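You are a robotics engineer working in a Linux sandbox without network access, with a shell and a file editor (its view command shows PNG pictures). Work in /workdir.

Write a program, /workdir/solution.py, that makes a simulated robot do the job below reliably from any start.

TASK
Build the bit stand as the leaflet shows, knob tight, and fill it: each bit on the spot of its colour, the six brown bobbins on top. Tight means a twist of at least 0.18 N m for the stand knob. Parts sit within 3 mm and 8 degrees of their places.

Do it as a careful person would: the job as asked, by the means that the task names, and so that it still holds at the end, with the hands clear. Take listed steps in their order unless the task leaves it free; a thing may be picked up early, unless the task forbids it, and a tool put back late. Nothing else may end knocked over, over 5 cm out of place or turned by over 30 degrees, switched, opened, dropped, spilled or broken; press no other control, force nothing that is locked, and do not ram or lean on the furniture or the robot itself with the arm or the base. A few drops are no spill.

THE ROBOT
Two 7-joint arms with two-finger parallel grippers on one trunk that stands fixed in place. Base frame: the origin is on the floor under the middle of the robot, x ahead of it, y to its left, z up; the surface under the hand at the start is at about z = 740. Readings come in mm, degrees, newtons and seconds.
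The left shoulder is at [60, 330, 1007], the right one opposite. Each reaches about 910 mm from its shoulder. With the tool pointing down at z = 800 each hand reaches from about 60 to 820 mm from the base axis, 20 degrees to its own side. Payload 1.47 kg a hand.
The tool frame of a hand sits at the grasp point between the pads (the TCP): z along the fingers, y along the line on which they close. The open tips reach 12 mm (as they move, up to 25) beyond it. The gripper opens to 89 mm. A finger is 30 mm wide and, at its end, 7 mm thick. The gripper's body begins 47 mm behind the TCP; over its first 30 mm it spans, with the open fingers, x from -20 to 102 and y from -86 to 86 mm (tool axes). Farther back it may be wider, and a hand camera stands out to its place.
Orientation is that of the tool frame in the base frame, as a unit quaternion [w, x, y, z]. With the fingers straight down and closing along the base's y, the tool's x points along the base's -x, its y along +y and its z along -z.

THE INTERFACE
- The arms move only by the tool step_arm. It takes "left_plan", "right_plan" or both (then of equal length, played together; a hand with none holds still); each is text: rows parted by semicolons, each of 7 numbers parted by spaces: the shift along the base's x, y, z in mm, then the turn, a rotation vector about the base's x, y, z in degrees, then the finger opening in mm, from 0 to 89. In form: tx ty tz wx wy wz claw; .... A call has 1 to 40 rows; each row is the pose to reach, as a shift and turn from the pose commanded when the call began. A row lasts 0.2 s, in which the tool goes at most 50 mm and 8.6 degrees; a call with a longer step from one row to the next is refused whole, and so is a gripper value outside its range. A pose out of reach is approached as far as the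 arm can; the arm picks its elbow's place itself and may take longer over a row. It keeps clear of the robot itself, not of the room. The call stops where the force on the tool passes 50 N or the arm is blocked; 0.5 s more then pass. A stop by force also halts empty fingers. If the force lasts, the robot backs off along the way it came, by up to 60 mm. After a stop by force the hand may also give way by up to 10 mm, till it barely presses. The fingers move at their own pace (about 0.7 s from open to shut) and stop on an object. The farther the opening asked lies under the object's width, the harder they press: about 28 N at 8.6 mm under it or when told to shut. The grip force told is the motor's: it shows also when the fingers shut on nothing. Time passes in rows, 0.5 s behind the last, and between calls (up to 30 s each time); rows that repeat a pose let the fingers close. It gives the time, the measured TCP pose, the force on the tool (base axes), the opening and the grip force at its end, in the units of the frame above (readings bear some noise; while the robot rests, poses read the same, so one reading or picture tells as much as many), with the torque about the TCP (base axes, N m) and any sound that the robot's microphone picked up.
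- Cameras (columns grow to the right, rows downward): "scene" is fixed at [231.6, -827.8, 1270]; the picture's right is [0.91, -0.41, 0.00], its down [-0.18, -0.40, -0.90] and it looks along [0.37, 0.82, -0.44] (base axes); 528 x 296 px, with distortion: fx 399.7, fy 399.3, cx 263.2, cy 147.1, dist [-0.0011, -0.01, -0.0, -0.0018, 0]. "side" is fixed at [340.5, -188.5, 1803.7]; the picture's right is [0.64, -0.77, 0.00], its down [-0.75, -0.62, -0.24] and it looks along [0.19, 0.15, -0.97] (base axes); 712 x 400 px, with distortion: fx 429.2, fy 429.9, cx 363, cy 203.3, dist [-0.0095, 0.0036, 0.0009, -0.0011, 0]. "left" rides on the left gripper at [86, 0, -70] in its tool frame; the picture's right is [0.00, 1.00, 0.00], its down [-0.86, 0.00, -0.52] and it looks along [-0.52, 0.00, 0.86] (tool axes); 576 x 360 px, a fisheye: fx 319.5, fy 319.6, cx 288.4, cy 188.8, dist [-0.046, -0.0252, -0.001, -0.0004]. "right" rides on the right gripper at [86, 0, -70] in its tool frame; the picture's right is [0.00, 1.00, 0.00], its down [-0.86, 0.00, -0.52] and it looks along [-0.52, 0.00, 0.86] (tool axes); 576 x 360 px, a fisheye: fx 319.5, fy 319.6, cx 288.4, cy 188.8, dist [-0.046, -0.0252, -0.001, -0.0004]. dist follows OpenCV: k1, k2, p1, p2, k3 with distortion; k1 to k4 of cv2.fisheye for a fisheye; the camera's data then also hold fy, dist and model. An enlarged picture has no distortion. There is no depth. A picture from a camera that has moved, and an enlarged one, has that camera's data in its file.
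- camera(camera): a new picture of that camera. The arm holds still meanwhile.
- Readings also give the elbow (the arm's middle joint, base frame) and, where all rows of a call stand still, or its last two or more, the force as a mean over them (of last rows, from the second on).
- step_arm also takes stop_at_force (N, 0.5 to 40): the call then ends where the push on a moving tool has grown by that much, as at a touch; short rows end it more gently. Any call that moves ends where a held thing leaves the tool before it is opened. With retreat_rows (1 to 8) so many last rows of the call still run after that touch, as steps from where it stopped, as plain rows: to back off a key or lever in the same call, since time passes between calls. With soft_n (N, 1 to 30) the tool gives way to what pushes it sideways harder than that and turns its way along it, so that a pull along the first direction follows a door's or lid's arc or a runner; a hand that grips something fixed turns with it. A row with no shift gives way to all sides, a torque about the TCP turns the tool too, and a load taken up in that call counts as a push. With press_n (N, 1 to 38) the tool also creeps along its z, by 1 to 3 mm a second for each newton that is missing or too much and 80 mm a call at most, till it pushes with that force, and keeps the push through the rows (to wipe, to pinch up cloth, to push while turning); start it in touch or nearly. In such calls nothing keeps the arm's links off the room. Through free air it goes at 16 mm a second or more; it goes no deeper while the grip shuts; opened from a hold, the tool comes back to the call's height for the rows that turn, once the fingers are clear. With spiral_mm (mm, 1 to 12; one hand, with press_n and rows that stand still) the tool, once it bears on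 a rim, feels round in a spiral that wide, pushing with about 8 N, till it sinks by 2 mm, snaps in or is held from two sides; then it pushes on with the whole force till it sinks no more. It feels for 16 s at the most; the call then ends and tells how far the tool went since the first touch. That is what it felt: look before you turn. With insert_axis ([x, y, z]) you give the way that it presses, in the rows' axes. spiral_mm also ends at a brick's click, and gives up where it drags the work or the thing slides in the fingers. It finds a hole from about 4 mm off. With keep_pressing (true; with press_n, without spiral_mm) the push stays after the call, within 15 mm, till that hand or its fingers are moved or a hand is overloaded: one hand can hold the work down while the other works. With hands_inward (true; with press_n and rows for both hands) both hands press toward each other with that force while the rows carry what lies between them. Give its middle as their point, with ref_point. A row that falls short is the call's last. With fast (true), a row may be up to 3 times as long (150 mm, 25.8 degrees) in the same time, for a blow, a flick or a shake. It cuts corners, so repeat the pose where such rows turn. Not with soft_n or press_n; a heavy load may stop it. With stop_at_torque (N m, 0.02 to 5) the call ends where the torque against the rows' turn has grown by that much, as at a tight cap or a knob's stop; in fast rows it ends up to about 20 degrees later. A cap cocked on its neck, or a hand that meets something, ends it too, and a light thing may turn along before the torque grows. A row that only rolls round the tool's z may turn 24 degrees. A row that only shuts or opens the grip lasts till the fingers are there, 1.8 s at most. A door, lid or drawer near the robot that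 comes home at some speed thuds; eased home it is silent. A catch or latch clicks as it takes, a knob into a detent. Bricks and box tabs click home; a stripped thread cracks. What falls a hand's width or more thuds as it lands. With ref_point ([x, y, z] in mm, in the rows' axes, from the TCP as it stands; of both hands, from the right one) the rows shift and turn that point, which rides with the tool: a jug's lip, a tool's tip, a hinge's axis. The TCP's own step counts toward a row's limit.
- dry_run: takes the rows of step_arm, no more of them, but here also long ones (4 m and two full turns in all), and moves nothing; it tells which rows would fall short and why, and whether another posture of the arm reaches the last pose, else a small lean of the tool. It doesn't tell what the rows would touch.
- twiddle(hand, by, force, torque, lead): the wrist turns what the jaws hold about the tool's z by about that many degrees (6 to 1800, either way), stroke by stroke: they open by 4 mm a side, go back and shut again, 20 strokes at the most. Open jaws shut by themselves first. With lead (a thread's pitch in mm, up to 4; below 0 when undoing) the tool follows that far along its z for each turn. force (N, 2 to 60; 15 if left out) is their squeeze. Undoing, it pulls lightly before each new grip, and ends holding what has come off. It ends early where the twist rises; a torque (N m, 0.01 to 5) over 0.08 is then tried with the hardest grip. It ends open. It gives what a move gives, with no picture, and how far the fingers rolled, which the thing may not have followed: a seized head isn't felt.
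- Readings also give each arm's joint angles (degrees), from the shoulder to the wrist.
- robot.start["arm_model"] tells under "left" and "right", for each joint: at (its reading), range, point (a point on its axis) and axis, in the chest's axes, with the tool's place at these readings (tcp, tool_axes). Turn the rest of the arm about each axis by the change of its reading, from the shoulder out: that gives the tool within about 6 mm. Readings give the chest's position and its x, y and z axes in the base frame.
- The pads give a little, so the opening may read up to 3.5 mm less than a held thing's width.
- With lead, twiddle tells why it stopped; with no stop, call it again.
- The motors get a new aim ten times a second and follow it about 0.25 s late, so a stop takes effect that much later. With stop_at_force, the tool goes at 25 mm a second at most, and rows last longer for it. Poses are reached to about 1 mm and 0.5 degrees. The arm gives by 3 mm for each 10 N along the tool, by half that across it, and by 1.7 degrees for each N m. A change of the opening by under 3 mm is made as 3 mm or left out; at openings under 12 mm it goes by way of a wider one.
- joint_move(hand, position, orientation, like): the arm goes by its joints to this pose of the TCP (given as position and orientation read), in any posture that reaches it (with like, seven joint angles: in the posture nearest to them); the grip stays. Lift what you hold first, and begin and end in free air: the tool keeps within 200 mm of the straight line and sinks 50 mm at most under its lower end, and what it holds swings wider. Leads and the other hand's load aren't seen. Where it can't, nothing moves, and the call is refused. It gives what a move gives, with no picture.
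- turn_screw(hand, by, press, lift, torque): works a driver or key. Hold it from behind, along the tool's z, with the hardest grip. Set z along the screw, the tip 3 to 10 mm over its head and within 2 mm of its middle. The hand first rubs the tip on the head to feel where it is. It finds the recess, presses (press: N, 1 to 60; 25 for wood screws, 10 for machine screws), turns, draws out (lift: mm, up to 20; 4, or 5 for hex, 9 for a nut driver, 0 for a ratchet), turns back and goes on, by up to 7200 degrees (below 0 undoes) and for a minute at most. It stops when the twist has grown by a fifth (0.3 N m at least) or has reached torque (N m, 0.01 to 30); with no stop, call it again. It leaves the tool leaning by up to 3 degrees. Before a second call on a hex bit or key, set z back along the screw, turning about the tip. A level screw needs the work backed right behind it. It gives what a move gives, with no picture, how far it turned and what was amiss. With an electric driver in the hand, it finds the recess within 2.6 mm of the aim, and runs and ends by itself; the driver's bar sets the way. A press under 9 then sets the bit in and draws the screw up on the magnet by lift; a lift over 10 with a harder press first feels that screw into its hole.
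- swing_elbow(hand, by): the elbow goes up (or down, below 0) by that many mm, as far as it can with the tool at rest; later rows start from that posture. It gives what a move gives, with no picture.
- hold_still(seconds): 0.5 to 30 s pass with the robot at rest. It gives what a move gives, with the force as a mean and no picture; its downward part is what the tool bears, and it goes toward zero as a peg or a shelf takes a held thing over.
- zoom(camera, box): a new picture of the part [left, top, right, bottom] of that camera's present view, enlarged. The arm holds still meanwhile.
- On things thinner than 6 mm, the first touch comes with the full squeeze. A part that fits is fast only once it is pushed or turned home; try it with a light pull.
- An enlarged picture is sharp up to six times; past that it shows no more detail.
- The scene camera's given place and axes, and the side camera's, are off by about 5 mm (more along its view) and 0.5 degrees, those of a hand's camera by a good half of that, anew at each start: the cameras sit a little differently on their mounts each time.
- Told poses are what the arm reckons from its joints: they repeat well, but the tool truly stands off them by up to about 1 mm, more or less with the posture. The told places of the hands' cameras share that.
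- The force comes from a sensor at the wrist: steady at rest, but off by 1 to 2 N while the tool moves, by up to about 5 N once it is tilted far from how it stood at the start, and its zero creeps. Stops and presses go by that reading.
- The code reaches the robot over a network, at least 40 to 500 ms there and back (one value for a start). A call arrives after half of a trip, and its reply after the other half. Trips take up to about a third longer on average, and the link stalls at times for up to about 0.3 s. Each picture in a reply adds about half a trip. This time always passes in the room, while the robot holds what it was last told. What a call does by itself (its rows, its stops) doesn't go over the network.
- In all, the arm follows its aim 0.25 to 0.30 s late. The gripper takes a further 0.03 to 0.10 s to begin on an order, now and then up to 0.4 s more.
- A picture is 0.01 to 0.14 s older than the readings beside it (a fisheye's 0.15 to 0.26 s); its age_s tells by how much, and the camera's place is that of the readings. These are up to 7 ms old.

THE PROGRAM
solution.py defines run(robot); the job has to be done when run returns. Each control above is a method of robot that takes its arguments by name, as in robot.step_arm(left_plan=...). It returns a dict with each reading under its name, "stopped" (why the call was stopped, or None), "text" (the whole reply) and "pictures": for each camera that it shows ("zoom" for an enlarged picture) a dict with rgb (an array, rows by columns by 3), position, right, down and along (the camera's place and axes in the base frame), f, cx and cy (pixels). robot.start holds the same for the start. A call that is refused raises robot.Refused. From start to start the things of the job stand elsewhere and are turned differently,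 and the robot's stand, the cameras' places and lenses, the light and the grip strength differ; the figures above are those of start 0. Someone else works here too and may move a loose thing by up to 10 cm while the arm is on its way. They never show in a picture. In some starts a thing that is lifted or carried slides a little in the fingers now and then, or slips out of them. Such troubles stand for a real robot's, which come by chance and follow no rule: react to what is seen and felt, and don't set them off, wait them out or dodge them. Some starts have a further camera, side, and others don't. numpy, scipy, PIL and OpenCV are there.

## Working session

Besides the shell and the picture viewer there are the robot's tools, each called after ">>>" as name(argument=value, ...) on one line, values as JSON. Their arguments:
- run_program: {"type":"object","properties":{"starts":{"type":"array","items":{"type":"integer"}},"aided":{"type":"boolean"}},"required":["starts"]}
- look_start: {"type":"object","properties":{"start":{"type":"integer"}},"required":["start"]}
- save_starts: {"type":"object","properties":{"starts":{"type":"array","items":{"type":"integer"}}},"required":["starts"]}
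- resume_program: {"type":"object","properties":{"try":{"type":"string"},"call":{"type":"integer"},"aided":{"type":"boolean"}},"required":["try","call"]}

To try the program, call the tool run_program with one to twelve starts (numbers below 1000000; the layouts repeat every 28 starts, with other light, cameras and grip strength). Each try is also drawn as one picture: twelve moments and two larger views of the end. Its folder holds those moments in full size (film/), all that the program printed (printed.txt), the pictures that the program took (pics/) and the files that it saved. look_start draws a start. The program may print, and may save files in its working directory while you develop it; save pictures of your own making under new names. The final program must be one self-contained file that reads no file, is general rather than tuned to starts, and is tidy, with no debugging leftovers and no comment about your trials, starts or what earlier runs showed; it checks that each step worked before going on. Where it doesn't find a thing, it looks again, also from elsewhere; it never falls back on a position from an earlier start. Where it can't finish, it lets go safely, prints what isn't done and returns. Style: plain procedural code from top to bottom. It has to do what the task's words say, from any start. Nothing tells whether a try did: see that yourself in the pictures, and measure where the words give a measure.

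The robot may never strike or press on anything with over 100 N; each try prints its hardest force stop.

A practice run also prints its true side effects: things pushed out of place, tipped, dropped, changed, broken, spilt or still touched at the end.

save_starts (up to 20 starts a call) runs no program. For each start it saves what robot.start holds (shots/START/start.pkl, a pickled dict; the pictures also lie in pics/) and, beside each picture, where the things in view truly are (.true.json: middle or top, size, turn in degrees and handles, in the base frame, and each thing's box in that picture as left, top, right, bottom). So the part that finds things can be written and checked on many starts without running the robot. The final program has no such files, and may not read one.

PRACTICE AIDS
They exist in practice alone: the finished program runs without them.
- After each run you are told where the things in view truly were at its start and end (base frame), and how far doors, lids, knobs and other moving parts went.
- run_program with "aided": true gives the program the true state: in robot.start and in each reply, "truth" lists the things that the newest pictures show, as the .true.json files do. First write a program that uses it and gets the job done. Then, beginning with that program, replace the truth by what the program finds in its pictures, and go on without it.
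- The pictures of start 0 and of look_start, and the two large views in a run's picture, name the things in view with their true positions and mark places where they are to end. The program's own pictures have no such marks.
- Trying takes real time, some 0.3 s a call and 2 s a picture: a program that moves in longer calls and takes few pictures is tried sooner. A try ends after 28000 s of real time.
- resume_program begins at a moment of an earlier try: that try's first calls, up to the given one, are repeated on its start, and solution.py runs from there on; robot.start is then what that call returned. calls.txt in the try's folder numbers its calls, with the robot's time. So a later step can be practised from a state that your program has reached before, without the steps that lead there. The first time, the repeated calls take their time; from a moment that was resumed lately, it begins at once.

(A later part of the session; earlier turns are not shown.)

```bash
cd /workdir && cat src/c_eye.py src/d_models.py
```

```text
# ---------------------------------------------------------------- hand cameras

CAMERA_AT = np.array([86.3, 0.0, -69.8])
CAMERA_AXES = frame([-0.517, 0, 0.856], [0, 1, 0])


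def camera_pose(eye, target, outward):
    """The tool pose that puts the camera at eye, looking at target, with the fingers on the side opposite to outward."""
    along = unit(target - eye)
    R = frame(along, np.cross(along, outward)) @ CAMERA_AXES.T
    return eye - R @ CAMERA_AT, R


def look(hand, target, span, wait=0.6):
    """An enlarged picture that shows about span mm around the target."""
    if wait:
        command("hold_still", seconds=wait)
    p, R = pose(hand)
    lens = rig.lens[hand]
    x, y, z = ray = (R.T @ (target - p) - CAMERA_AT - rig.offset[hand][:3]) @ CAMERA_AXES
    angle = np.arctan2(np.hypot(x, y), z)
    radius = lens["f"] * angle * (1 + lens["dist"][0] * angle ** 2 + lens["dist"][1] * angle ** 4)
    half = int(np.clip(lens["f"] * np.arctan(span / 2 / length(ray)), 40, 170))
    height, width = lens["rgb"].shape[:2]
    middle = np.clip([lens["cx"], lens["cy"]] + radius * unit([x, y]), half, [width - half, height - half])
    u, v = (int(c) for c in middle)
    picture = command("zoom", camera=hand, box=[u - half, v - half, u + half, v + half])["pictures"]["zoom"]
    return view_of(picture, hand)


def view_of(picture, hand):
    image = np.log(cv2.GaussianBlur(picture["rgb"].astype(np.float32), (0, 0), 0.9) + 12)
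    tool = frame(picture["along"], np.array(picture["right"])) @ CAMERA_AXES.T
    view = mounted(Record(hand=hand, image=image, level=np.median(image[::8, ::8].mean(2)), f=picture["f"], tool=tool,
                          centre=np.array([picture["cx"], picture["cy"]]), tcp=picture["position"] - tool @ CAMERA_AT))
    clear = np.ones(image.shape[:2], np.uint8)
    for points, _ in finger_shape(opening(hand)):
        finger = np.vstack([points, points + [0, 10 * np.sign(points[0, 1]), -30]])
        cv2.fillConvexPoly(clear, cv2.convexHull(project(view, view.tcp + finger @ tool.T).astype(np.int32)), 0)
    view.clear = cv2.erode(clear, np.ones((5, 5)))
    return view


def mounted(view, offset=None):
    """The view from a camera that sits off its told place by a shift and a turn in the tool's axes."""
    offset = rig.offset[view.hand] if offset is None else offset
    return changed(view, eye=view.tcp + view.tool @ (CAMERA_AT + offset[:3]), axes=(view.tool @ turn(offset[3:]) @ CAMERA_AXES).T)


def project(view, points):
    c = (points - view.eye) @ view.axes.T
    return c[..., :2] / np.maximum(c[..., 2:], 1) * view.f + view.centre


def inside(view, pixels, margin=3):
    """Whether pixels lie in the picture and clear of the fingers."""
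    nearest = np.clip(pixels, margin, np.array(view.clear.shape[::-1]) - 1 - margin)
    return (nearest == pixels).all(-1) & (view.clear[nearest[..., 1].astype(int), nearest[..., 0].astype(int)] > 0)


def sample(image, pixels):
    pixels = pixels.astype(np.float32)
    return cv2.remap(image, pixels[..., 0], pixels[..., 1], cv2.INTER_LINEAR, borderMode=cv2.BORDER_REPLICATE)


# ---------------------------------------------------------------- fitting a shape's outline to pictures
# A shape is a list of convex parts (points, rank). A part of rank above 0 hides the outlines of parts of no higher rank.

def hull(view, points):
    pixels = project(view, points)
    order = cv2.convexHull(pixels.astype(np.float32), returnPoints=False)[:, 0]
    order = np.append(order, order[0])
    sides = np.diff(pixels[order], axis=0)
    return Record(points=points[order], pixels=pixels[order], sides=length(sides) + 1e-9, normals=unit(sides[:, ::-1] * [1, -1]),
                  low=pixels.min(0), high=pixels.max(0))


def covers(part, pixels):
    return (pixels @ part.normals.T - np.sum(part.pixels[:-1] * part.normals, 1)).max(1) < 1.5


def outline(view, shape, p, R, screens=()):
    """Points along a shape's visible outline, denser where it bends, and its normals in the picture. Screens stand before it."""
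    parts = [(hull(view, points @ R.T + p), rank) for points, rank in shape]
    blocks = parts + [(hull(view, points), np.inf) for points in screens]
    found_points, found_normals = [], []
    for part, rank in parts:
        bends = length(np.roll(part.normals, 1, 0) - np.roll(part.normals, -1, 0))
        weights = part.sides + bends * part.sides.sum() / 30
        ends = np.cumsum(weights)
        along = np.arange(1, ends[-1], max(3, ends[-1] / 300))
        k = np.searchsorted(ends, along)
        share = ((ends[k] - along) / weights[k])[:, None]
        points = part.points[k] * share + part.points[k + 1] * (1 - share)
        pixels = project(view, points)
        keep = inside(view, pixels)
        for block, block_rank in blocks:
            if block is not part and block_rank >= max(rank, 1) and (block.low < part.high).all() and (block.high > part.low).all():
                keep &= ~covers(block, pixels)
        found_points.append(points[keep])
        found_normals.append(part.normals[k][keep])
    return np.vstack(found_points), np.vstack(found_normals)


def edge_profiles(view, points, normals, reach):
    """How clear (0 to 1) an edge along the outline is, at every half pixel across it."""
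    steps = np.arange(-reach - 1, reach + 1.01, 0.5)
    line = project(view, points)[:, None] + steps[None, :, None] * normals[:, None]
    tangents = (normals[:, ::-1] * [1, -1])[:, None]
    before, here, after = (sample(view.image, line + k * tangents) for k in (-1.5, 0, 1.5))
    mean = (before + here + after) / 3
    strength = np.maximum(length(mean[:, 4:] - mean[:, :-4]) / 2 - 0.7 * length(after - before)[:, 2:-2] / 3, 0)
    return strength / (strength + 0.04)


def outline_motion(view, points, normals, pivot):
    """The pixels that outline points move along their normals for each mm of shift and degree of turn."""
    c = (points - view.eye) @ view.axes.T
    gain = np.c_[normals, -np.sum(normals * c[:, :2], 1) / c[:, 2]] * (view.f / c[:, 2:]) @ view.axes
    return np.c_[gain, np.radians(np.cross(points - pivot, gain))]


def profile_at(profiles, offsets):
    rows, width = profiles.shape
    columns = np.clip(np.rint(offsets * 2 + (width - 1) / 2).astype(np.int32), 0, width - 1)
    return profiles.ravel()[columns + np.arange(rows) * width]


def nearest_edges(profiles, offsets):
    rows, width = np.arange(len(profiles)), profiles.shape[1]
    steps = (np.arange(width) - (width - 1) / 2) / 2
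    k = np.clip((profiles * np.exp(-0.5 * ((steps - offsets[:, None]) / 1.5) ** 2)).argmax(1), 2, width - 3)
    for _ in range(2):
        left, here, right = profiles[rows, k - 1], profiles[rows, k], profiles[rows, k + 1]
        k = np.clip(k + (right > here) - (left > np.maximum(here, right)), 2, width - 3)
    left, here, right = profiles[rows, k - 2], profiles[rows, k], profiles[rows, k + 2]
    return steps[k] + np.clip(0.5 * (left - right) / np.minimum(left - 2 * here + right, -1e-4), -0.5, 0.5), here


def freedom(shifts=(0, 0, 0), turns=(0, 0, 0), axes=np.eye(3)):
    """The ways in which a fit may change a pose, each by its likely amount, along and about the given axes."""
    return np.array([np.r_[axes[:, i] * s, 0, 0, 0] for i, s in enumerate(shifts) if s]
                    + [np.r_[0, 0, 0, axes[:, i] * a] for i, a in enumerate(turns) if a])


def fit(views, shape, p, R, ways, screens=(), scales=(1, 0.3, 0.1)):
    """The pose near (p, R) in which the shape's outline lies best on edges in all views, and how well it does (0 to 1)."""
    chance = np.random.default_rng(0)
    total, score = np.zeros(len(ways)), 0.0
    for scale in scales:
        traces = [(view, *outline(view, shape, p, R, screens)) for view in views]
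        if sum(len(points) for _, points, _ in traces) < 20:
            return p, R, 0.0
        motion = np.vstack([outline_motion(*trace, p) for trace in traces]) @ ways.T
        reach = int(np.clip(2.5 * scale * length(motion).max() + 3, 5, 80))
        profiles = np.vstack([edge_profiles(*trace, reach) for trace in traces if len(trace[1])])
        some = slice(None, None, max(1, len(motion) // 250))
        change, spread = np.zeros(len(ways)), np.eye(len(ways)) * scale ** 2
        blur = scale * np.sqrt(np.mean(length(motion) ** 2))
        while blur > 0.7:
            blurred = cv2.GaussianBlur(profiles[some], (0, 0), sigmaX=max(0.6 * blur, 1), sigmaY=0.01)
            trials = np.vstack([change, chance.multivariate_normal(change, spread, 500)])
            merit = profile_at(blurred, trials @ motion[some].T).mean(1) - 0.003 * length(trials + total) ** 2
            best = trials[np.argsort(-merit)[:25]]
            change, spread, blur = best[:5].mean(0), 0.6 * np.cov(best.T) + 0.25 * spread, 0.62 * blur
        for _ in range(3):
            edges, clarity = nearest_edges(profiles, motion @ change)
            weight = clarity ** 2 / (1 + ((edges - motion @ change) / 0.7) ** 2)
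            change = np.linalg.solve(motion.T @ (weight[:, None] * motion) + np.eye(len(ways)), motion.T @ (weight * edges) - total)
        total += change
        p, R = p + change @ ways[:, :3], turn(change @ ways[:, 3:]) @ R
        score = float(profile_at(profiles, motion @ change).mean())
    return p, R, score


# ---------------------------------------------------------------- shapes of the parts and of the hand
# Every part is a turned body. Its frame sits on its axis at its waist, with z upward as assembled.

SHANK = 1.45  # radius
HEADS = {  # (height above the shank's tip, radius)
    "grey": [(32, 11), (39, 11), (41, 3)],
    "green": [(30, 5.4), (42, 9.7)],
    "blue": [(36.1 + 7.9 * np.sin(a), 7.9 * np.cos(a)) for a in np.radians(np.arange(-75, 91, 15))],
    "orange": [(28, 6.5), (38, 6.5), (41.5, 5.9), (44.5, 4.5), (48, 1.3)],
    "pink": [(30, 8), (42, 8), (42.7, 3)],
    "purple": [(32, 9.5), (34, 11), (39, 11), (41, 9.5)],
    "red": [(31, 10.1), (42, 10.1)],
    "yellow": [(33, 11.1), (41, 11.1)],
    "black": [(27.1, 6), (42.3, 6), (47.1, 2.8)],
    "white": [(28, 7), (36, 7), (48, 1.4)],
    "brown": [(29.1, 6.5), (42, 6.5)],
}
LOWER_BITS = ("grey", "green", "blue", "orange", "pink", "purple", "red", "yellow", "black", "white")  # the leaflet's order
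SPOTS = ("white", "black", "yellow", "red", "purple", "pink", "orange", "blue", "green", "grey")  # anticlockwise from above
BASE_RADIUS, BASE_THICKNESS, SOCKET_HEIGHT, ROD_HEIGHT, THREAD_PITCH = 90.0, 21.3, 12.3, 98.5, 1.5
MAT_THICKNESS, RACK_THICKNESS = 9.0, 4.0
BASE_SOCKETS = ring(66, 0, count=10)
TIER_SOCKETS = ring(34.3, 11, count=6)
SEATS = {"spacer": 0.0, "tier": 30.0, "knob": 87.7}  # heights above the base's top

SHANK_PROFILE = [(0, 0.65), (0.4, 1.15), (1.2, SHANK)]
PROFILES = {colour: [SHANK_PROFILE + [(head[0][0], SHANK)], head] for colour, head in HEADS.items()}
PROFILES["spacer"] = [[(0, 14.5), (0.5, 15), (29.5, 15), (30, 14.5)]]
PROFILES["tier"] = [[(0, 45), (11, 45)], [(11, 10.9), (57.7, 10.9)]]
PROFILES["knob"] = [[(0, 11.2), (18.3, 11.2)], [(18.3, 15.1), (28, 15.1), (33.5, 9)]]
FACES = {  # circles on the end faces: (the way they face, height, radius)
    "spacer": [(1, 30, 14.5), (1, 30, 5.2), (-1, 0, 14.5), (-1, 0, 5.2)],
    "tier": [(1, 57.7, 10.9), (1, 57.7, 5)],
    "knob": [(1, 33.5, 9), (-1, 0, 11.2), (-1, 0, 4.2)],
}
WAIST = {"grey": 35.5, "green": 40.5, "blue": 36.1, "orange": 34, "pink": 36, "purple": 36.5, "red": 36.5, "yellow": 37,
         "black": 34.7, "white": 32.5, "brown": 35.5, "spacer": 15, "tier": 46, "knob": 23}  # height at which a part is gripped
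PROFILES = {kind: [np.array(profile) - [WAIST[kind], 0] for profile in profiles] for kind, profiles in PROFILES.items()}
SHADES = {"grey": (-0.6, 0.25), "white": (0.25, 2), "black": (-3, -0.55), "brown": (-1.2, 0.5), "spacer": (-3, 0.1), "knob": (-3, 0.1)}
TINTS = {"grey": (-0.17, 0.24), "green": (-0.6, -0.12), "blue": (-0.51, 0.62), "orange": (0.36, -0.37), "pink": (0.26, 0.33),
         "purple": (0.17, 0.76), "red": (0.7, 0.1), "yellow": (0.01, -0.79), "black": (-0.17, 0.26), "white": (-0.15, 0.19),
         "brown": (0.22, -0.09), "spacer": (0.16, 0.03), "knob": (0.16, 0.03)}  # log red and blue over green, against the base's wood


def socket_shape(foot):
    top = foot[2] + SOCKET_HEIGHT
    return [(solid([(foot[2], 4.9), (top - 0.5, 4.9), (top, 4.4)], foot, 20), 2), (ring(3.05, top, foot, 20), 3)]


def sockets_shape(feet):
    return [part for foot in feet for part in socket_shape(foot)]


def slab(size, z):
    return grid([-size[0] / 2, size[0] / 2], [-size[1] / 2, size[1] / 2], [z]).reshape(-1, 3)


SHAPES = {kind: [(solid(profile), rank + 1) for rank, profile in enumerate(profiles)] for kind, profiles in PROFILES.items()}
SHAPES["tier"] += sockets_shape(TIER_SOCKETS - WAIST["tier"] * UP)
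BASE_SHAPE = [(ring(14.4, 0, foot), 0) for foot in BASE_SOCKETS] + sockets_shape(BASE_SOCKETS)
ROD_SHAPE = [(solid([(0, 4), (ROD_HEIGHT - 1, 4), (ROD_HEIGHT, 3)]), 3)]
MAT_SIZE, LEAFLET_SIZE, LEAFLET_LEAN = (310, 761), (297, 420), 20
RACKS = [((88, 204), grid([-26.8, 26.8], np.arange(-2, 3) * 42.3, [0]).reshape(-1, 3)),  # size, posts
         ((82, 115), grid([-24.7, 24.7], np.arange(-1, 2) * 42.4, [0]).reshape(-1, 3))]


def finger_drop(width):
    """How much less far the fingers reach at this opening than when nearly shut."""
    return 54.9 - np.sqrt(55 ** 2 - (width / 2 - 9) ** 2)


def finger_shape(width):
    shape = []
    for half, inner, outer, back, front, corner in ((15, 0, 2, -13.5, 23.5, 3), (16, 2, 7, -15.5, 25, 4)):
        arc = corner * heading(np.arange(0, 91, 22.5))[:, :2]
        quarter = arc + [half - corner, (front - back) / 2 - corner]
        rim = np.vstack([quarter * signs for signs in ((1, 1), (1, -1), (-1, 1), (-1, -1))])
        rim[:, 1] += (front + back) / 2 - finger_drop(width)
        for side in (-1, 1):
            faces = [np.insert(rim, 1, side * (width / 2 + y), 1) for y in (inner, outer)]
            shape.append((np.vstack(faces), 2 if inner == 0 else 1))
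    return shape
```

```bash
cd /workdir && cat src/e_scene.py
```

```text
# ---------------------------------------------------------------- finding the mat, the racks, the leaflet and the base

CELL = 1.5  # of the map of the table
MAP = grid(310 + CELL * np.arange(400), -600 + CELL * np.arange(800), [0])[:, :, 0]
OVERHEAD = Record(eye=1e4 * UP, axes=np.diag([1.0, -1, -1]), f=1e4, centre=np.array([500, 500]), clear=np.ones((1000, 1000)))


def chroma(colour):
    return colour[..., [0, 2]] - colour[..., [1]]


def tint(view, colour):
    return chroma(colour) - rig.wood[view.hand]


def colours_at(views, points):
    """The tints seen at these points, from all views that show them."""
    return np.vstack([tint(view, sample(view.image, project(view, points[None])))[0, inside(view, project(view, points))]
                      for view in views])


def edge_field(image, blur):
    """Per pixel, the direction across the edge there as a complex number of twice its angle, of size 0 to 1."""
    slope = (cv2.Sobel(image, -1, 1, 0) + 1j * cv2.Sobel(image, -1, 0, 1)) / 8
    field = np.sum(slope ** 2, -1) / (np.sum(np.abs(slope) ** 2, -1) + 0.025 ** 2)
    return cv2.GaussianBlur(np.dstack([field.real, field.imag]).astype(np.float32), (0, 0), blur)


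def table_map(views, z, measure):
    """The mean over the views of a measure of their pictures, laid flat on the map at this height."""
    total, count = 0, 1e-6
    for view in views:
        pixels = project(view, MAP + z * UP)
        shown = inside(view, pixels, 8)[..., None]
        total, count = total + shown * measure(view, sample(cv2.blur(view.image, (3, 3)), pixels)), count + shown
    return total / count


def match_flat(views, shape, z, angles, allowed=True):
    """The place and turn at which the shape, seen from above at this height, lies best on edges."""
    field = np.fft.fft2(table_map(views, z, lambda view, image: edge_field(image, 1.2)) @ [1, 1j])
    points, normals = outline(OVERHEAD, shape, np.zeros(3), np.eye(3))
    across = normals @ [1j, -1]
    best = (-1, None, None)
    for angle in angles:
        cells = np.rint(points @ spin(angle).T / CELL).astype(int)
        pattern = np.zeros(field.shape, np.complex64)
        np.add.at(pattern, (cells[:, 0], cells[:, 1]), (across * np.exp(-1j * np.radians(angle))) ** 2 / len(points))
        score = np.fft.ifft2(field * np.fft.fft2(pattern).conj()).real * allowed
        if score.max() > best[0]:
            best = (score.max(), MAP[np.unravel_index(score.argmax(), score.shape)] + z * UP, spin(angle))
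    return best[1:]


def showing(views, points):
    return [view for view in views if inside(view, project(view, np.atleast_2d(points))).any()]


def showing_whole(views, point, radius):
    return [view for view in views if inside(view, project(view, point + ring(radius, 0, count=12))).all()]


def find_base(views, z, leeway):
    """Finds the base by its rim and spots, with its top near this height; their colours tell how it is turned."""
    p, R = match_flat(views, BASE_SHAPE[:10] + [(ring(BASE_RADIUS, -1, count=90), 0)], z, range(0, 36, 2))
    views = showing(views, p + BASE_SOCKETS)
    p, R, _ = fit(views, BASE_SHAPE, p, R, freedom((2, 2, leeway), (0, 0, 1.5)))
    seen = {i: colours_at(views, p + R @ foot + ring(11, 0)) for i, foot in enumerate(BASE_SOCKETS) if views}
    seen = {i: np.median(tints, 0) for i, tints in seen.items() if len(tints) > 8}
    if len(seen) < 6:
        raise Setback("the base is not in sight")
    R = R @ spin(36 * np.argmin([sum(length(seen[i] - TINTS[SPOTS[i - k]]) for i in seen) for k in range(10)]))
    screens = [body for job in world.jobs if job.done for body in bodies(out_of(p, R, job))]
    p, R, score = fit(views, BASE_SHAPE, p, R, freedom((0.5, 0.5, 0), (0, 0, 0.5)), screens, scales=(1, 0.3))
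    if score < 0.35:
        raise Setback("the base is not in sight")
    world.base = Record(p=p, R=R)


def find_slab(views, size, posts, z, angles):
    shape = [(slab(size, 0), 0)]
    p, R = match_flat(views, shape, z, angles)
    p, R, _ = fit(views, shape + sockets_shape(posts), p, R, freedom((1.5, 1.5, 0), (0, 0, angles[1] - angles[0])))
    return Record(p=p, R=R, size=size, posts=posts)


def find_leaflet(views):
    """The leaflet's foot is where the table beyond the mat turns paper white."""
    paper = table_map(views, world.table, lambda view, image: 1.0 * (tint(view, image) @ [-1, 1] > 0.17)[..., None])[..., 0] > 0.5
    beyond = (MAP - world.mat.p) @ world.mat.R[:, 0] > MAT_SIZE[0] / 2 + 4
    patch = cv2.morphologyEx((paper & beyond).astype(np.uint8), cv2.MORPH_OPEN, np.ones((5, 5)))
    _, labels, sizes, _ = cv2.connectedComponentsWithStats(patch)
    world.leaflet = None
    if len(sizes) > 1:
        patch = labels == 1 + np.argmax(sizes[1:, cv2.CC_STAT_AREA])
        columns = np.flatnonzero(patch.any(0))
        foot = MAP[patch.argmax(0)[columns], columns]
        foot = foot[foot[:, 0] < np.median(foot[:, 0]) + 15]
        along = np.median((foot[len(foot) // 2:] - foot[:(len(foot) + 1) // 2]), 0)
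        p, R = at_height(np.median(foot, 0), world.table), spin(azimuth(along) - 90) @ turn([0, LEAFLET_LEAN - 90, 0])
        p, R, _ = fit(views, [(slab(LEAFLET_SIZE, 0) + [LEAFLET_SIZE[0] / 2, 0, 0], 0)], p, R, freedom((2, 6, 0), (0, 0, 0.5)))
        world.leaflet = Record(p=p, R=R)


def find_furnishings(views):
    mat_top = world.base.p[2] - BASE_THICKNESS
    world.table = mat_top - MAT_THICKNESS
    world.mat = find_slab(views, MAT_SIZE, np.empty((0, 3)), mat_top, np.arange(-10, 10.1, 0.5))
    near = azimuth(world.mat.R[:, 0]) + np.arange(-12, 12.1, 1.5)
    world.racks = [find_slab(views, size, posts, mat_top + RACK_THICKNESS, near) for size, posts in RACKS]
    find_leaflet(views)


def ground(points):
    """The height of the table, mat, rack or base under each point."""
    height = np.full(np.shape(points)[:-1], world.table)
    for top in [world.mat] + world.racks:
        height = np.where((np.abs((points - top.p) @ top.R[:, :2]) < np.array(top.size) / 2).all(-1), top.p[2], height)
    return np.where(length(flat(points - world.base.p)) < BASE_RADIUS, world.base.p[2], height)


def behind_leaflet(points):
    if world.leaflet is None:
        return np.zeros(np.shape(points)[:-1], bool)
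    local = (flat(points) - flat(world.leaflet.p)) @ world.leaflet.R
    return (local[..., 0] > 5) & (np.abs(local[..., 1]) < LEAFLET_SIZE[1] / 2 + 40)


# ---------------------------------------------------------------- finding the loose parts

AXES = np.vstack([UP * np.cos(np.radians(tilt)) + ring(np.sin(np.radians(tilt)), 0, count=count) for tilt, count in
                  ((0, 1), (15, 12), (35, 24), (55, 45), (76, 72), (90, 72), (110, 72), (130, 45), (155, 18), (180, 1))])


def depth_below(kind, axis):
    """How far the part reaches below its waist when its axis points this way."""
    z, radius = np.vstack(PROFILES[kind]).T
    rise = np.asarray(axis)[..., 2:]
    return np.max(radius * np.sqrt(np.maximum(1 - rise ** 2, 0)) - z * rise, -1)


def girth(kind):
    return 2 * PROFILES[kind][-1][:, 1].max()


def along_ray(view, pixel, z):
    ray = np.append((pixel - view.centre) / view.f, 1) @ view.axes
    return view.eye + np.multiply.outer((z - view.eye[2]) / ray[2], ray)


def bodies(part):
    return [placed(part, points) for points, _ in SHAPES[part.kind]]


def likeness(view, kind, colours):
    """How well (0 to 1) colours of this view suit a kind of part."""
    spread = 0.15 if kind in SEATS else 0.08 + 0.1 * length(np.subtract(TINTS[kind], TINTS["grey"]))
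    darkest, lightest = SHADES.get(kind, (-1.2, 0.7))
    light = colours.mean(-1) - view.level
    return np.exp(-0.5 * (length(tint(view, colours) - TINTS[kind]) / spread) ** 4) * (light > darkest) * (light < lightest)


def sheen(middle, one_side, other_side):
    """How much (0 to 1) the middle looks like a steel shank between its sides."""
    brighter = np.maximum(middle[..., 2] - np.maximum(one_side[..., 2], other_side[..., 2]), 0)
    unlike = np.sqrt(np.maximum(np.sum((middle - one_side) * (middle - other_side), -1), 0))
    return np.maximum(brighter / (brighter + 0.08), 0.6 * unlike / (unlike + 0.15))


def peaks(values, size, least):
    rows, columns = np.nonzero((values == cv2.dilate(values, np.ones((size, size)))) & (values > least))
    return np.c_[columns, rows]


def hints(view):
    """Kinds and pixels of possible parts: patches of their colour, and the ends of bright thin lines."""
    scale = length(along_ray(view, view.centre, world.table + 15) - view.eye) / view.f
    small = cv2.resize(view.image, None, fx=scale, fy=scale, interpolation=cv2.INTER_AREA)
    likes = {kind: likeness(view, kind, small).astype(np.float32) for kind in TINTS}
    found = []
    for kind, like in likes.items():
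        core = 8 if kind in SEATS else 3
        like = cv2.morphologyEx(like, cv2.MORPH_CLOSE, np.ones((1, 1) if kind == "grey" else (8, 8)))
        patch = cv2.GaussianBlur(like, (0, 0), core) - cv2.GaussianBlur(like, (0, 0), 3 * core + 3)
        found += [(kind, pixel) for pixel in peaks(patch, 11, 0.4)]
    ways = heading(np.arange(0, 180, 6))[:, :2]
    lines = []
    for x, y in ways:
        sides = [cv2.warpAffine(small, np.array([[1, 0, k * y], [0, 1, -k * x]]), small.shape[1::-1], borderMode=cv2.BORDER_REPLICATE) for k in (-3, 3)]
        stroke = cv2.line(np.zeros((27, 27), np.float32), (round(13 - 12 * x), round(13 - 12 * y)), (round(13 + 12 * x), round(13 + 12 * y)), 1)
        lines.append(cv2.filter2D(sheen(small, *sides), -1, stroke / stroke.sum()))
    lines = np.array(lines)
    for column, row in peaks(lines.max(0), 13, 0.45):
        for side in (-1, 1):
            path = [column, row] + side * np.outer(np.arange(17, 25), ways[lines[:, row, column].argmax()])
            shares = {kind: sample(likes[kind], path[None]).mean() for kind in HEADS}
            found += [(kind, path.mean(0)) for kind, share in shares.items() if share > 0.5]
    return [(kind, (pixel + 0.5) / scale - 0.5) for kind, pixel in found]


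def shank_sheen(view, kind, waists, axes):
    """For rows of poses of a bit, the mean sheen along its shank; a neutral 0.3 where that is out of sight."""
    heights = np.r_[-8, -4, np.linspace(3, HEADS[kind][0][0] - 2, 10)] - WAIST[kind]
    line = waists[:, None] + heights[:, None] * axes[:, None]
    across = np.cross(axes, unit(view.eye - waists))
    pixels = [project(view, line + k * unit(across)[:, None]) for k in (0, -3, 3)]
    facing = np.sum(axes * unit(view.eye - waists), 1, keepdims=True)
    bare = (heights[-1] + 2 - heights) * length(across)[:, None] > facing * girth(kind) / 2
    marks = np.where(bare & inside(view, pixels[0]), sheen(*(sample(view.image, row) for row in pixels)), 0.3)
    return marks[:, 2:].mean(1) * (1 - 0.7 * marks[:, :2].min(1) ** 2)


def credit(view, kind, waists, axes):
    """For rows of poses, how well (0 to 1) the view bears them out: the part's colour just inside its rim, another outside."""
    z, radius = np.vstack(PROFILES[kind][kind in HEADS:]).T
    sight = frame(waists - view.eye)
    around = (sight @ ring(1, 0, count=16).T).transpose(0, 2, 1)
    rise = np.sum(around * axes[:, None], -1, keepdims=True)
    k = np.argmax(z * rise + radius * np.sqrt(np.maximum(1 - rise ** 2, 0)), -1)[..., None]
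    rim = z[k] * axes[:, None] + radius[k] * unit(around - rise * axes[:, None])
    rim, around = (np.hstack([v, (v + np.roll(v, 1, 1)) / 2]) for v in (rim, around))
    pixels = [project(view, waists[:, None] + rim + step * around) for step in (-1.6, 1.6)]
    within, without = (sample(view.image, row) for row in pixels)
    contrast = length(within - without)
    marks = (0.15 + 0.85 * likeness(view, kind, within)) * contrast / (contrast + 0.15) * (1 - 0.5 * likeness(view, kind, without) * (kind != "grey"))
    head = np.where(inside(view, pixels[1]), marks, 0.25).mean(1)
    return np.sqrt(head * (0.15 + 0.85 * shank_sheen(view, kind, waists, axes))) if kind in HEADS else head


def best_poses(views, kind, pixel):
    """Tries the ways in which a part near this pixel of the first view could rest; the likeliest one (of a knob: either way round)."""
    floor = ground(along_ray(views[0], pixel, world.table + 15))
    slant = np.abs(AXES[:, 2])
    odds = np.where((slant < (0.22 if kind in SEATS else 0.4)) | (slant == 1), 1, 0.8)
    waists, axes = along_ray(views[0], pixel, floor + depth_below(kind, AXES)), AXES
    for final in (False, True):
        score = np.mean([credit(view, kind, waists, axes) for view in views], 0) * odds
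        if not final:
            chosen = np.r_[np.argsort(-score)[:10], 0, -1]
            shifts = np.vstack([0 * UP, ring(0.09 * girth(kind), 0, count=8), ring(0.2 * girth(kind), 0, count=14)])
            waists, axes, odds = (waists[chosen, None] + shifts).reshape(-1, 3), *(np.repeat(v[chosen], len(shifts), 0) for v in (axes, odds))
    best = [np.argmax(score * (side * axes @ axes[score.argmax()] > 0)) for side in ((1, -1) if kind == "knob" else (1,))]
    return [Record(kind=kind, p=waists[i], R=frame(axes[i]), score=score[i]) for i in best]


def across_sight(view, part, shift, tilt, depth=0):
    """A part's freedom to shift across the line of sight, to tilt, and to shift along that line."""
    return np.vstack([freedom((shift, shift, depth), axes=frame(part.p - view.eye)),
                      freedom(turns=(tilt, tilt, tilt * (part.kind == "tier")), axes=part.R)])


def refit(views, part, ways, screens=(), shape=None):
    """The part's pose from these views, near the given one."""
    facing = unit(np.mean([view.eye for view in views], 0) - part.p) @ part.R[:, 2]
    faces = [(height, radius) for side, height, radius in FACES.get(part.kind, []) if side * facing > 0.4]
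    rings = [(ring(radius, height - WAIST[part.kind]), 4 + i) for i, (height, radius) in enumerate(faces)]
    p, R, score = fit(views, (shape or SHAPES[part.kind]) + rings, part.p, part.R, ways, screens)
    return Record(kind=part.kind, p=p, R=R, score=score)


def same_place(one, another):
    """Whether two guesses claim the same head or the same shank."""
    middles = [placed(part, PROFILES[part.kind][0][:, 0].mean() * UP) for part in (one, another)]
    reach = 0.35 * (girth(one.kind) + girth(another.kind))
    return length(flat(one.p - another.p)) < reach or (
        length(flat(middles[0] - middles[1])) < 14 and abs(np.cross(one.R[:, 2], another.R[:, 2])[2]) < 0.15
        and abs(np.cross(one.R[:, 2], middles[0] - middles[1])[2]) < 3 and one.R[:, 2] @ another.R[:, 2] < 0)


def find_tier(views):
    """The tier is found by the rim of its disc, anywhere off the base."""
    z = world.table + 18
    p, _ = match_flat(views, [(ring(45, 0, count=90), 0)], z, [0], length(flat(MAP - world.base.p)) > 110)
    views = showing(views, p)
    views = [view for view in views if view.hand == views[0].hand]
    if not views:
        return []
    guesses = [Record(kind="tier", p=p + (WAIST["tier"] - 11) * UP, R=spin(angle)) for angle in range(0, 60, 12)]
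    tier = max((refit(views, guess, across_sight(views[0], guess, 4, 5, 3)) for guess in guesses), key=lambda guess: guess.score)
    tier = refit(views, tier, across_sight(views[0], tier, 3, 4, 2))
    return [changed(tier, score=tier.score + 0.15)]


def detect(views, kinds):
    """The parts of these kinds that the views show, the surest first."""
    guesses = []
    for view in views:
        for kind, pixel in hints(view):
            point = along_ray(view, pixel, world.table + 15)
            if kind in kinds and inside(view, pixel, 8) and not behind_leaflet(point):
                seeing = [view] + [v for v in showing_whole(views, point, 18) if v is not view and v.hand == view.hand]
                guesses += [(guess, seeing) for guess in best_poses(seeing, kind, pixel)]
    parts = find_tier(views) if "tier" in kinds and views else []
    for guess, seeing in sorted(guesses, key=lambda entry: -entry[0].score):
        if guess.score > 0.3 and not any(same_place(part, guess) and part.score > 0.65 and part.kind in HEADS for part in parts):
            part = refit(seeing, guess, across_sight(seeing[0], guess, 1.5, 6, 4 * (len(seeing) > 1)))
            part.score = np.sqrt(part.score * np.mean([credit(v, part.kind, part.p[None], part.R[None, :, 2]) for v in seeing]))
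            parts.append(part)
    parts.sort(key=lambda part: -part.score)
    return [part for i, part in enumerate(parts) if part.score > 0.45 and not any(same_place(part, surer) for surer in parts[:i])]
```

```bash
cd /workdir && cat src/f_survey.py src/i_job.py
```

```text
# ---------------------------------------------------------------- looking around

SURVEY = [(x, y) for xs, y in (((510, 730), -350), ((730, 510), -120), ((510, 730), 110), ((730, 510), 340)) for x in xs]
OUTSKIRTS = [(400, -500), (620, -540), (380, -260), (380, -40), (380, 200), (400, 440), (620, 520)]


def peer(hand, target, span, aside=0.0, back=0.0):
    """A picture of the target from above, or from as near to that as the arm gets."""
    outward = unit(flat(target - shoulder(hand)))
    eye = at_height(target, 1085) + aside * np.cross(UP, outward) - back * outward
    choices = sorted(grid([0, 50, -50, 100, -100, 160, 230], [0, 60, -60, 120, -120]).reshape(-1, 2), key=length)
    p, R = map(np.array, zip(*[camera_pose(eye - retreat * outward, target, spin(roll) @ outward) for retreat, roll in choices]))
    p[:, 2] = np.maximum(p[:, 2], CRUISE)
    for i in np.flatnonzero(postures(hand, p, R)[1] > 12)[:1]:
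        travel(hand, p[i], R[i])
        return look(hand, target, span)
    raise Setback("a place is out of sight")


def hand_for_view(point):
    """The hand that holds something; else the one on the side of this point, opened wide."""
    if rig.grip:
        return rig.grip.hand
    return open_wide("left" if point[1] > -10 else "right")


def open_wide(hand):
    if rig.claw[hand] < 80:
        rise(hand)
        set_claw(hand, 89)
    return hand


def overview(places, shift=(0, 0)):
    views = []
    for place in places:
        target = at_height(np.r_[np.add(place, shift), 0], TABLE + 10)
        try:
            views.append(peer(hand_for_view(target), target, 285))
        except Setback as setback:
            print("skipping a view:", setback)
    return views


def stereo(target, span):
    hand = hand_for_view(target)
    return [peer(hand, target, span, aside + world.chance.normal(0, 25 * world.doubt), 25) for aside in (-70, 70)]


def calibrate_on_fingers(hand):
    """Finds how the camera sits from its pictures of the fingers; gives (view, points on the fingers, their pixels)."""
    peer(hand, np.array([520, 0.7 * shoulder(hand)[1], TABLE]), 100)
    marks = []
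    for width in (24, 60):
        set_claw(hand, width)
        view = look(hand, placed(Record(p=pose(hand)[0], R=pose(hand)[1]), 8 * UP), width + 45)
        view.clear[:] = 1
        shape, p, R = finger_shape(opening(hand)), view.tcp, view.tool
        if not marks:
            p, R, _ = fit([view], shape, p, R, freedom((4, 4, 4), axes=R))
        p, R, score = fit([view], shape, p, R, freedom((1, 1, 1), (0.4, 0.4, 0.4), R))
        if score < 0.25:
            raise Setback(f"the {hand} camera does not show its fingers")
        points = grid([-15, 15], [-width / 2, width / 2], [-10, 22]).reshape(-1, 3)
        marks.append((view, view.tcp + points @ view.tool.T, project(view, p + points @ R.T)))
        if len(marks) == 1:
            rig.offset[hand] = np.r_[(view.eye - p) @ R - CAMERA_AT, turn_between(CAMERA_AXES, R.T @ view.axes.T)]
    return marks


def calibrate_on_base(hand, finger_marks):
    """Refines how the camera sits with pictures of the base at three rolls of the wrist, and learns the wood's colour."""
    base, marks = world.base, []
    R = frame(0.4 * unit(flat(base.p - shoulder(hand))) - UP, UP)
    open_wide(hand)
    for roll in (0, 110, -110):
        travel(hand, base.p - 225 * R[:, 2], R @ spin(roll))
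        view = look(hand, base.p, 180)
        seen, turned, score = fit([view], BASE_SHAPE, base.p, base.R, freedom((2.5, 2.5, 2.5), (0.3, 0.3, 0.7)))
        if score < 0.4:
            raise Setback("the base is not where it was")
        marks.append((view, project(view, seen + BASE_SOCKETS @ turned.T)))

    def misses(x):
        sockets = base.p + x[6:9] + BASE_SOCKETS @ (base.R @ spin(x[9])).T
        return np.concatenate([(project(mounted(view, x[:6]), sockets) - pixels).ravel() for view, pixels in marks]
                              + [0.5 * (project(mounted(view, x[:6]), points) - pixels).ravel() for view, points, pixels in finger_marks])
    solution = least_squares(misses, np.r_[rig.offset[hand], np.zeros(4)])
    if np.sqrt(np.mean(solution.fun ** 2)) > 1.5:
        raise Setback(f"the {hand} camera's pictures do not agree")
    rig.offset[hand] = solution.x[:6]
    rig.wood[hand] = rig.wood[hand] + np.median(colours_at([mounted(view) for view, _ in marks], base.p + ring(35, 0)), 0)
    return base.p[2] + solution.x[8]


def get_bearings():
    """Calibrates both hand cameras and maps the table."""
    finger_marks = {hand: calibrate_on_fingers(hand) for hand in HANDS}
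    views = overview(SURVEY, world.chance.normal(0, 40 * world.doubt, 2))
    find_base(views, TABLE + MAT_THICKNESS + BASE_THICKNESS, 3)
    top = np.mean([calibrate_on_base(hand, finger_marks[hand]) for hand in reversed(HANDS)])
    views = [mounted(view) for view in views]
    find_base(views, top, 0.3)
    find_furnishings(views)
    take_stock(views)


def job_of(kind):
    return next(job for job in world.jobs if job.kind == kind)


def seat_of(job):
    """The job's part as it is to sit on the stand, with its pose in the frame of the robot."""
    return out_of(world.base.p, world.base.R, job)


def fitted():
    return [seat_of(job) for job in world.jobs if job.done]


def turn_tier(R):
    """Notes how the tier is turned on the base; the bobbins' seats turn with it."""
    change = spin(wrap(azimuth(R[:, 0]) - azimuth(seat_of(job_of("tier")).R[:, 0]), 60))
    for job in world.jobs:
        if job.kind in ("tier", "brown"):
            job.p, job.R = change @ job.p, change @ job.R


def find_stand():
    """Finds the base anew around its last place, or else anywhere on the table."""
    top = world.base.p[2]
    try:
        views = stereo(world.base.p, 320)
        find_base(views, top, 0)
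    except Setback:
        views = overview(SURVEY, world.chance.normal(0, 30, 2))
        find_base(views, top, 0)
    if job_of("tier").done:
        above_it = [body for part in fitted() if part.step > job_of("tier").step for body in bodies(part)]
        tier = refit(views, seat_of(job_of("tier")), freedom((0.5, 0.5, 0.5), (0, 0, 10)), above_it)
        if tier.score > 0.45:
            turn_tier(tier.R)
    world.stand_known = True


def take_stock(views):
    """Replaces what was known of the loose parts in these views by what they show."""
    wanted = {job.kind for job in world.jobs if not job.done}
    seen = [part for part in detect(views, wanted) if not any(same_place(part, done) for done in fitted() if done.kind == part.kind)]
    for part in seen:
        floor = np.vstack(bodies(part))
        gap = np.min(floor[:, 2] - ground(floor))
        part.p = part.p - UP * gap * (gap < 2.5)
        part.score -= 0.04 * sum(kind == part.kind and length(flat(part.p - p)) < 10 for kind, p in world.misses)
    unseen = [part for part in world.parts if not showing_whole(views, part.p, 25) and not any(same_place(part, new) for new in seen)]
    world.parts = sorted(seen + unseen, key=lambda part: -part.score)
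    return sorted(seen, key=lambda part: -part.score)


def loose_parts():
    """The surest guesses, as many of each kind as are neither fitted nor held."""
    left = [job.kind for job in world.jobs if not job.done]
    counts = {kind: left.count(kind) - bool(rig.grip and rig.grip.kind == kind) for kind in left}
    return [part for kind, count in counts.items() for part in [part for part in world.parts if part.kind == kind][:count]]


def forget(part):
    world.parts = [known for known in world.parts if known is not part]


def locate(kind):
    """Finds a loose part of this kind and measures its pose; searches ever wider if it is not where it was."""
    searches = [(SURVEY, 40), (OUTSKIRTS, 20)]
    for _ in range(12):
        guesses = [part for part in loose_parts() if part.kind == kind and (part.score > 0.55 or len(searches) < 2)]
        if guesses and (world.last_seen is None or length(flat(guesses[0].p - world.last_seen)) < 50):
            guess, world.last_seen = guesses[0], None
            seen = take_stock(stereo(guess.p - 10 * flat(guess.R[:, 2]), 150))
            seen = [part for part in seen if part.kind == kind and part.score > 0.55 and length(flat(part.p - guess.p)) < 40]
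            if seen:
                return seen[0]
            forget(guess)
            if guess.score > 0.58:
                world.last_seen = guess.p
        elif world.last_seen is not None:
            take_stock(stereo(at_height(world.last_seen, world.table), 290))
            world.last_seen = None
        elif searches:
            places, scatter = searches.pop(0)
            take_stock(overview(places, world.chance.normal(0, scatter, 2)))
    raise Setback(f"no loose {kind} part is in sight")


# ---------------------------------------------------------------- the job

def list_jobs():
    """The leaflet's parts with their steps, each with its pose in the base's own frame."""
    jobs = [Record(kind=colour, name=colour + " bit", step=i // 5, p=BASE_SOCKETS[SPOTS.index(colour)] + 0.3 * UP)
            for i, colour in enumerate(LOWER_BITS)]
    jobs += [Record(kind=kind, name=kind, step=2 + i, p=height * UP) for i, (kind, height) in enumerate(SEATS.items())]
    jobs += [Record(kind="brown", name="brown bobbin", step=5, p=foot + (SEATS["tier"] + 0.3) * UP) for foot in TIER_SOCKETS]
    return [changed(job, p=job.p + WAIST[job.kind] * UP, R=np.eye(3), placed=False, tight=False, done=False, rounds=0, setbacks=0)
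            for job in jobs]


def make_room(part):
    """Frees a hemmed-in part: lays a loose neighbour aside, or else shoves the part itself."""
    own = placed(part, np.vstack(SKINS[part.kind]))[::5]
    gaps = [(length(placed(near, np.vstack(SKINS[near.kind]))[::5, None] - own).min(), near) for near in loose_parts() if near is not part]
    for gap, near in sorted(gaps, key=lambda entry: entry[0]):
        grasp = gap < 15 and plan_shifting(near, resting_places(near, HANDS))
        if grasp:
            seen = hover_over(near, *grasp)
            forget(near)
            pick(seen, *grasp[:2])
            put_down(HANDS)
            world.last_seen = None
            return
    stroke = plan_shove(part)
    if not stroke:
        raise Setback(f"the {part.kind} part is hemmed in")
    shove(part, *stroke)


def work_on(job):
    """One round of a job: its part is fitted, or driven home, or laid out so that it can be gripped for fitting."""
    part = inspect(job) if job.placed else None
    if accept(job, part, seat_of(job)):
        return
    job.placed = bool(part)
    part = part or locate(job.kind)
    for _ in range(3):
        hands, fitting = plan_fitting(part, job)
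        if job.placed and not fitting:
            raise Setback(f"the {job.name} cannot be gripped in its place")
        grasp = fitting or plan_shifting(part, resting_places(part, hands))
        if not grasp:
            return make_room(part)
        world.last_seen = part.p
        world.misses.append((part.kind, part.p))
        seen = hover_over(part, *grasp)
        as_planned = length(seen.p - part.p) < 3.5 and abs(seen.R[:, 2] @ part.R[:, 2]) > np.cos(np.radians(8))
        part.p, part.R = seen.p, seen.R
        if as_planned:
            break
    if job.placed:
        return press_home(job, part, *grasp[:2])
    pick(part, *grasp[:2])
    forget(part)
    world.misses.pop()
    if fitting:
        fit_part(job)
    else:
        put_down(hands)


def attempt(action, *arguments, times=3):
    """Repeats an action till it works, each time a little differently; tells whether it did."""
    for _ in range(times):
        try:
            action(*arguments)
            return True
        except Setback as setback:
            print(setback)
            world.doubt = min(world.doubt + 0.5, 1.5)
    return False


def do_step(jobs):
    """Does the jobs of one step; one that keeps failing waits for the others. Tells whether all got done."""
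    last = None
    while True:
        waiting = [job for job in jobs if not job.done and job.rounds < 14]
        if not waiting:
            return all(job.done for job in jobs)
        job = min(waiting, key=lambda job: (job.setbacks // 3, -seat_of(job).p[0] * (job.kind == "brown")))
        if job is not last:
            world.last_seen, last = None, job
        job.rounds += 1
        world.doubt = min(0.3 * job.setbacks, 1.5)
        try:
            if not world.stand_known:
                find_stand()
            work_on(job)
        except Setback as setback:
            print(f"{job.name}: {setback}")
            job.setbacks += 1
            world.stand_known &= not isinstance(setback, Surprise)
            attempt(let_go)


def run(robot):
    connect(robot)
    world.jobs, world.parts, world.misses, world.snags = list_jobs(), [], [], []
    world.doubt, world.chance, world.stand_known = 0.0, np.random.default_rng(0), True
    if attempt(get_bearings, times=5):
        for step in sorted({job.step for job in world.jobs}):
            if not do_step([job for job in world.jobs if job.step == step]):
                break
    for hand in HANDS:
        attempt(park, hand)
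    for job in world.jobs:
        if not job.done:
            print("not done:", job.name)
```

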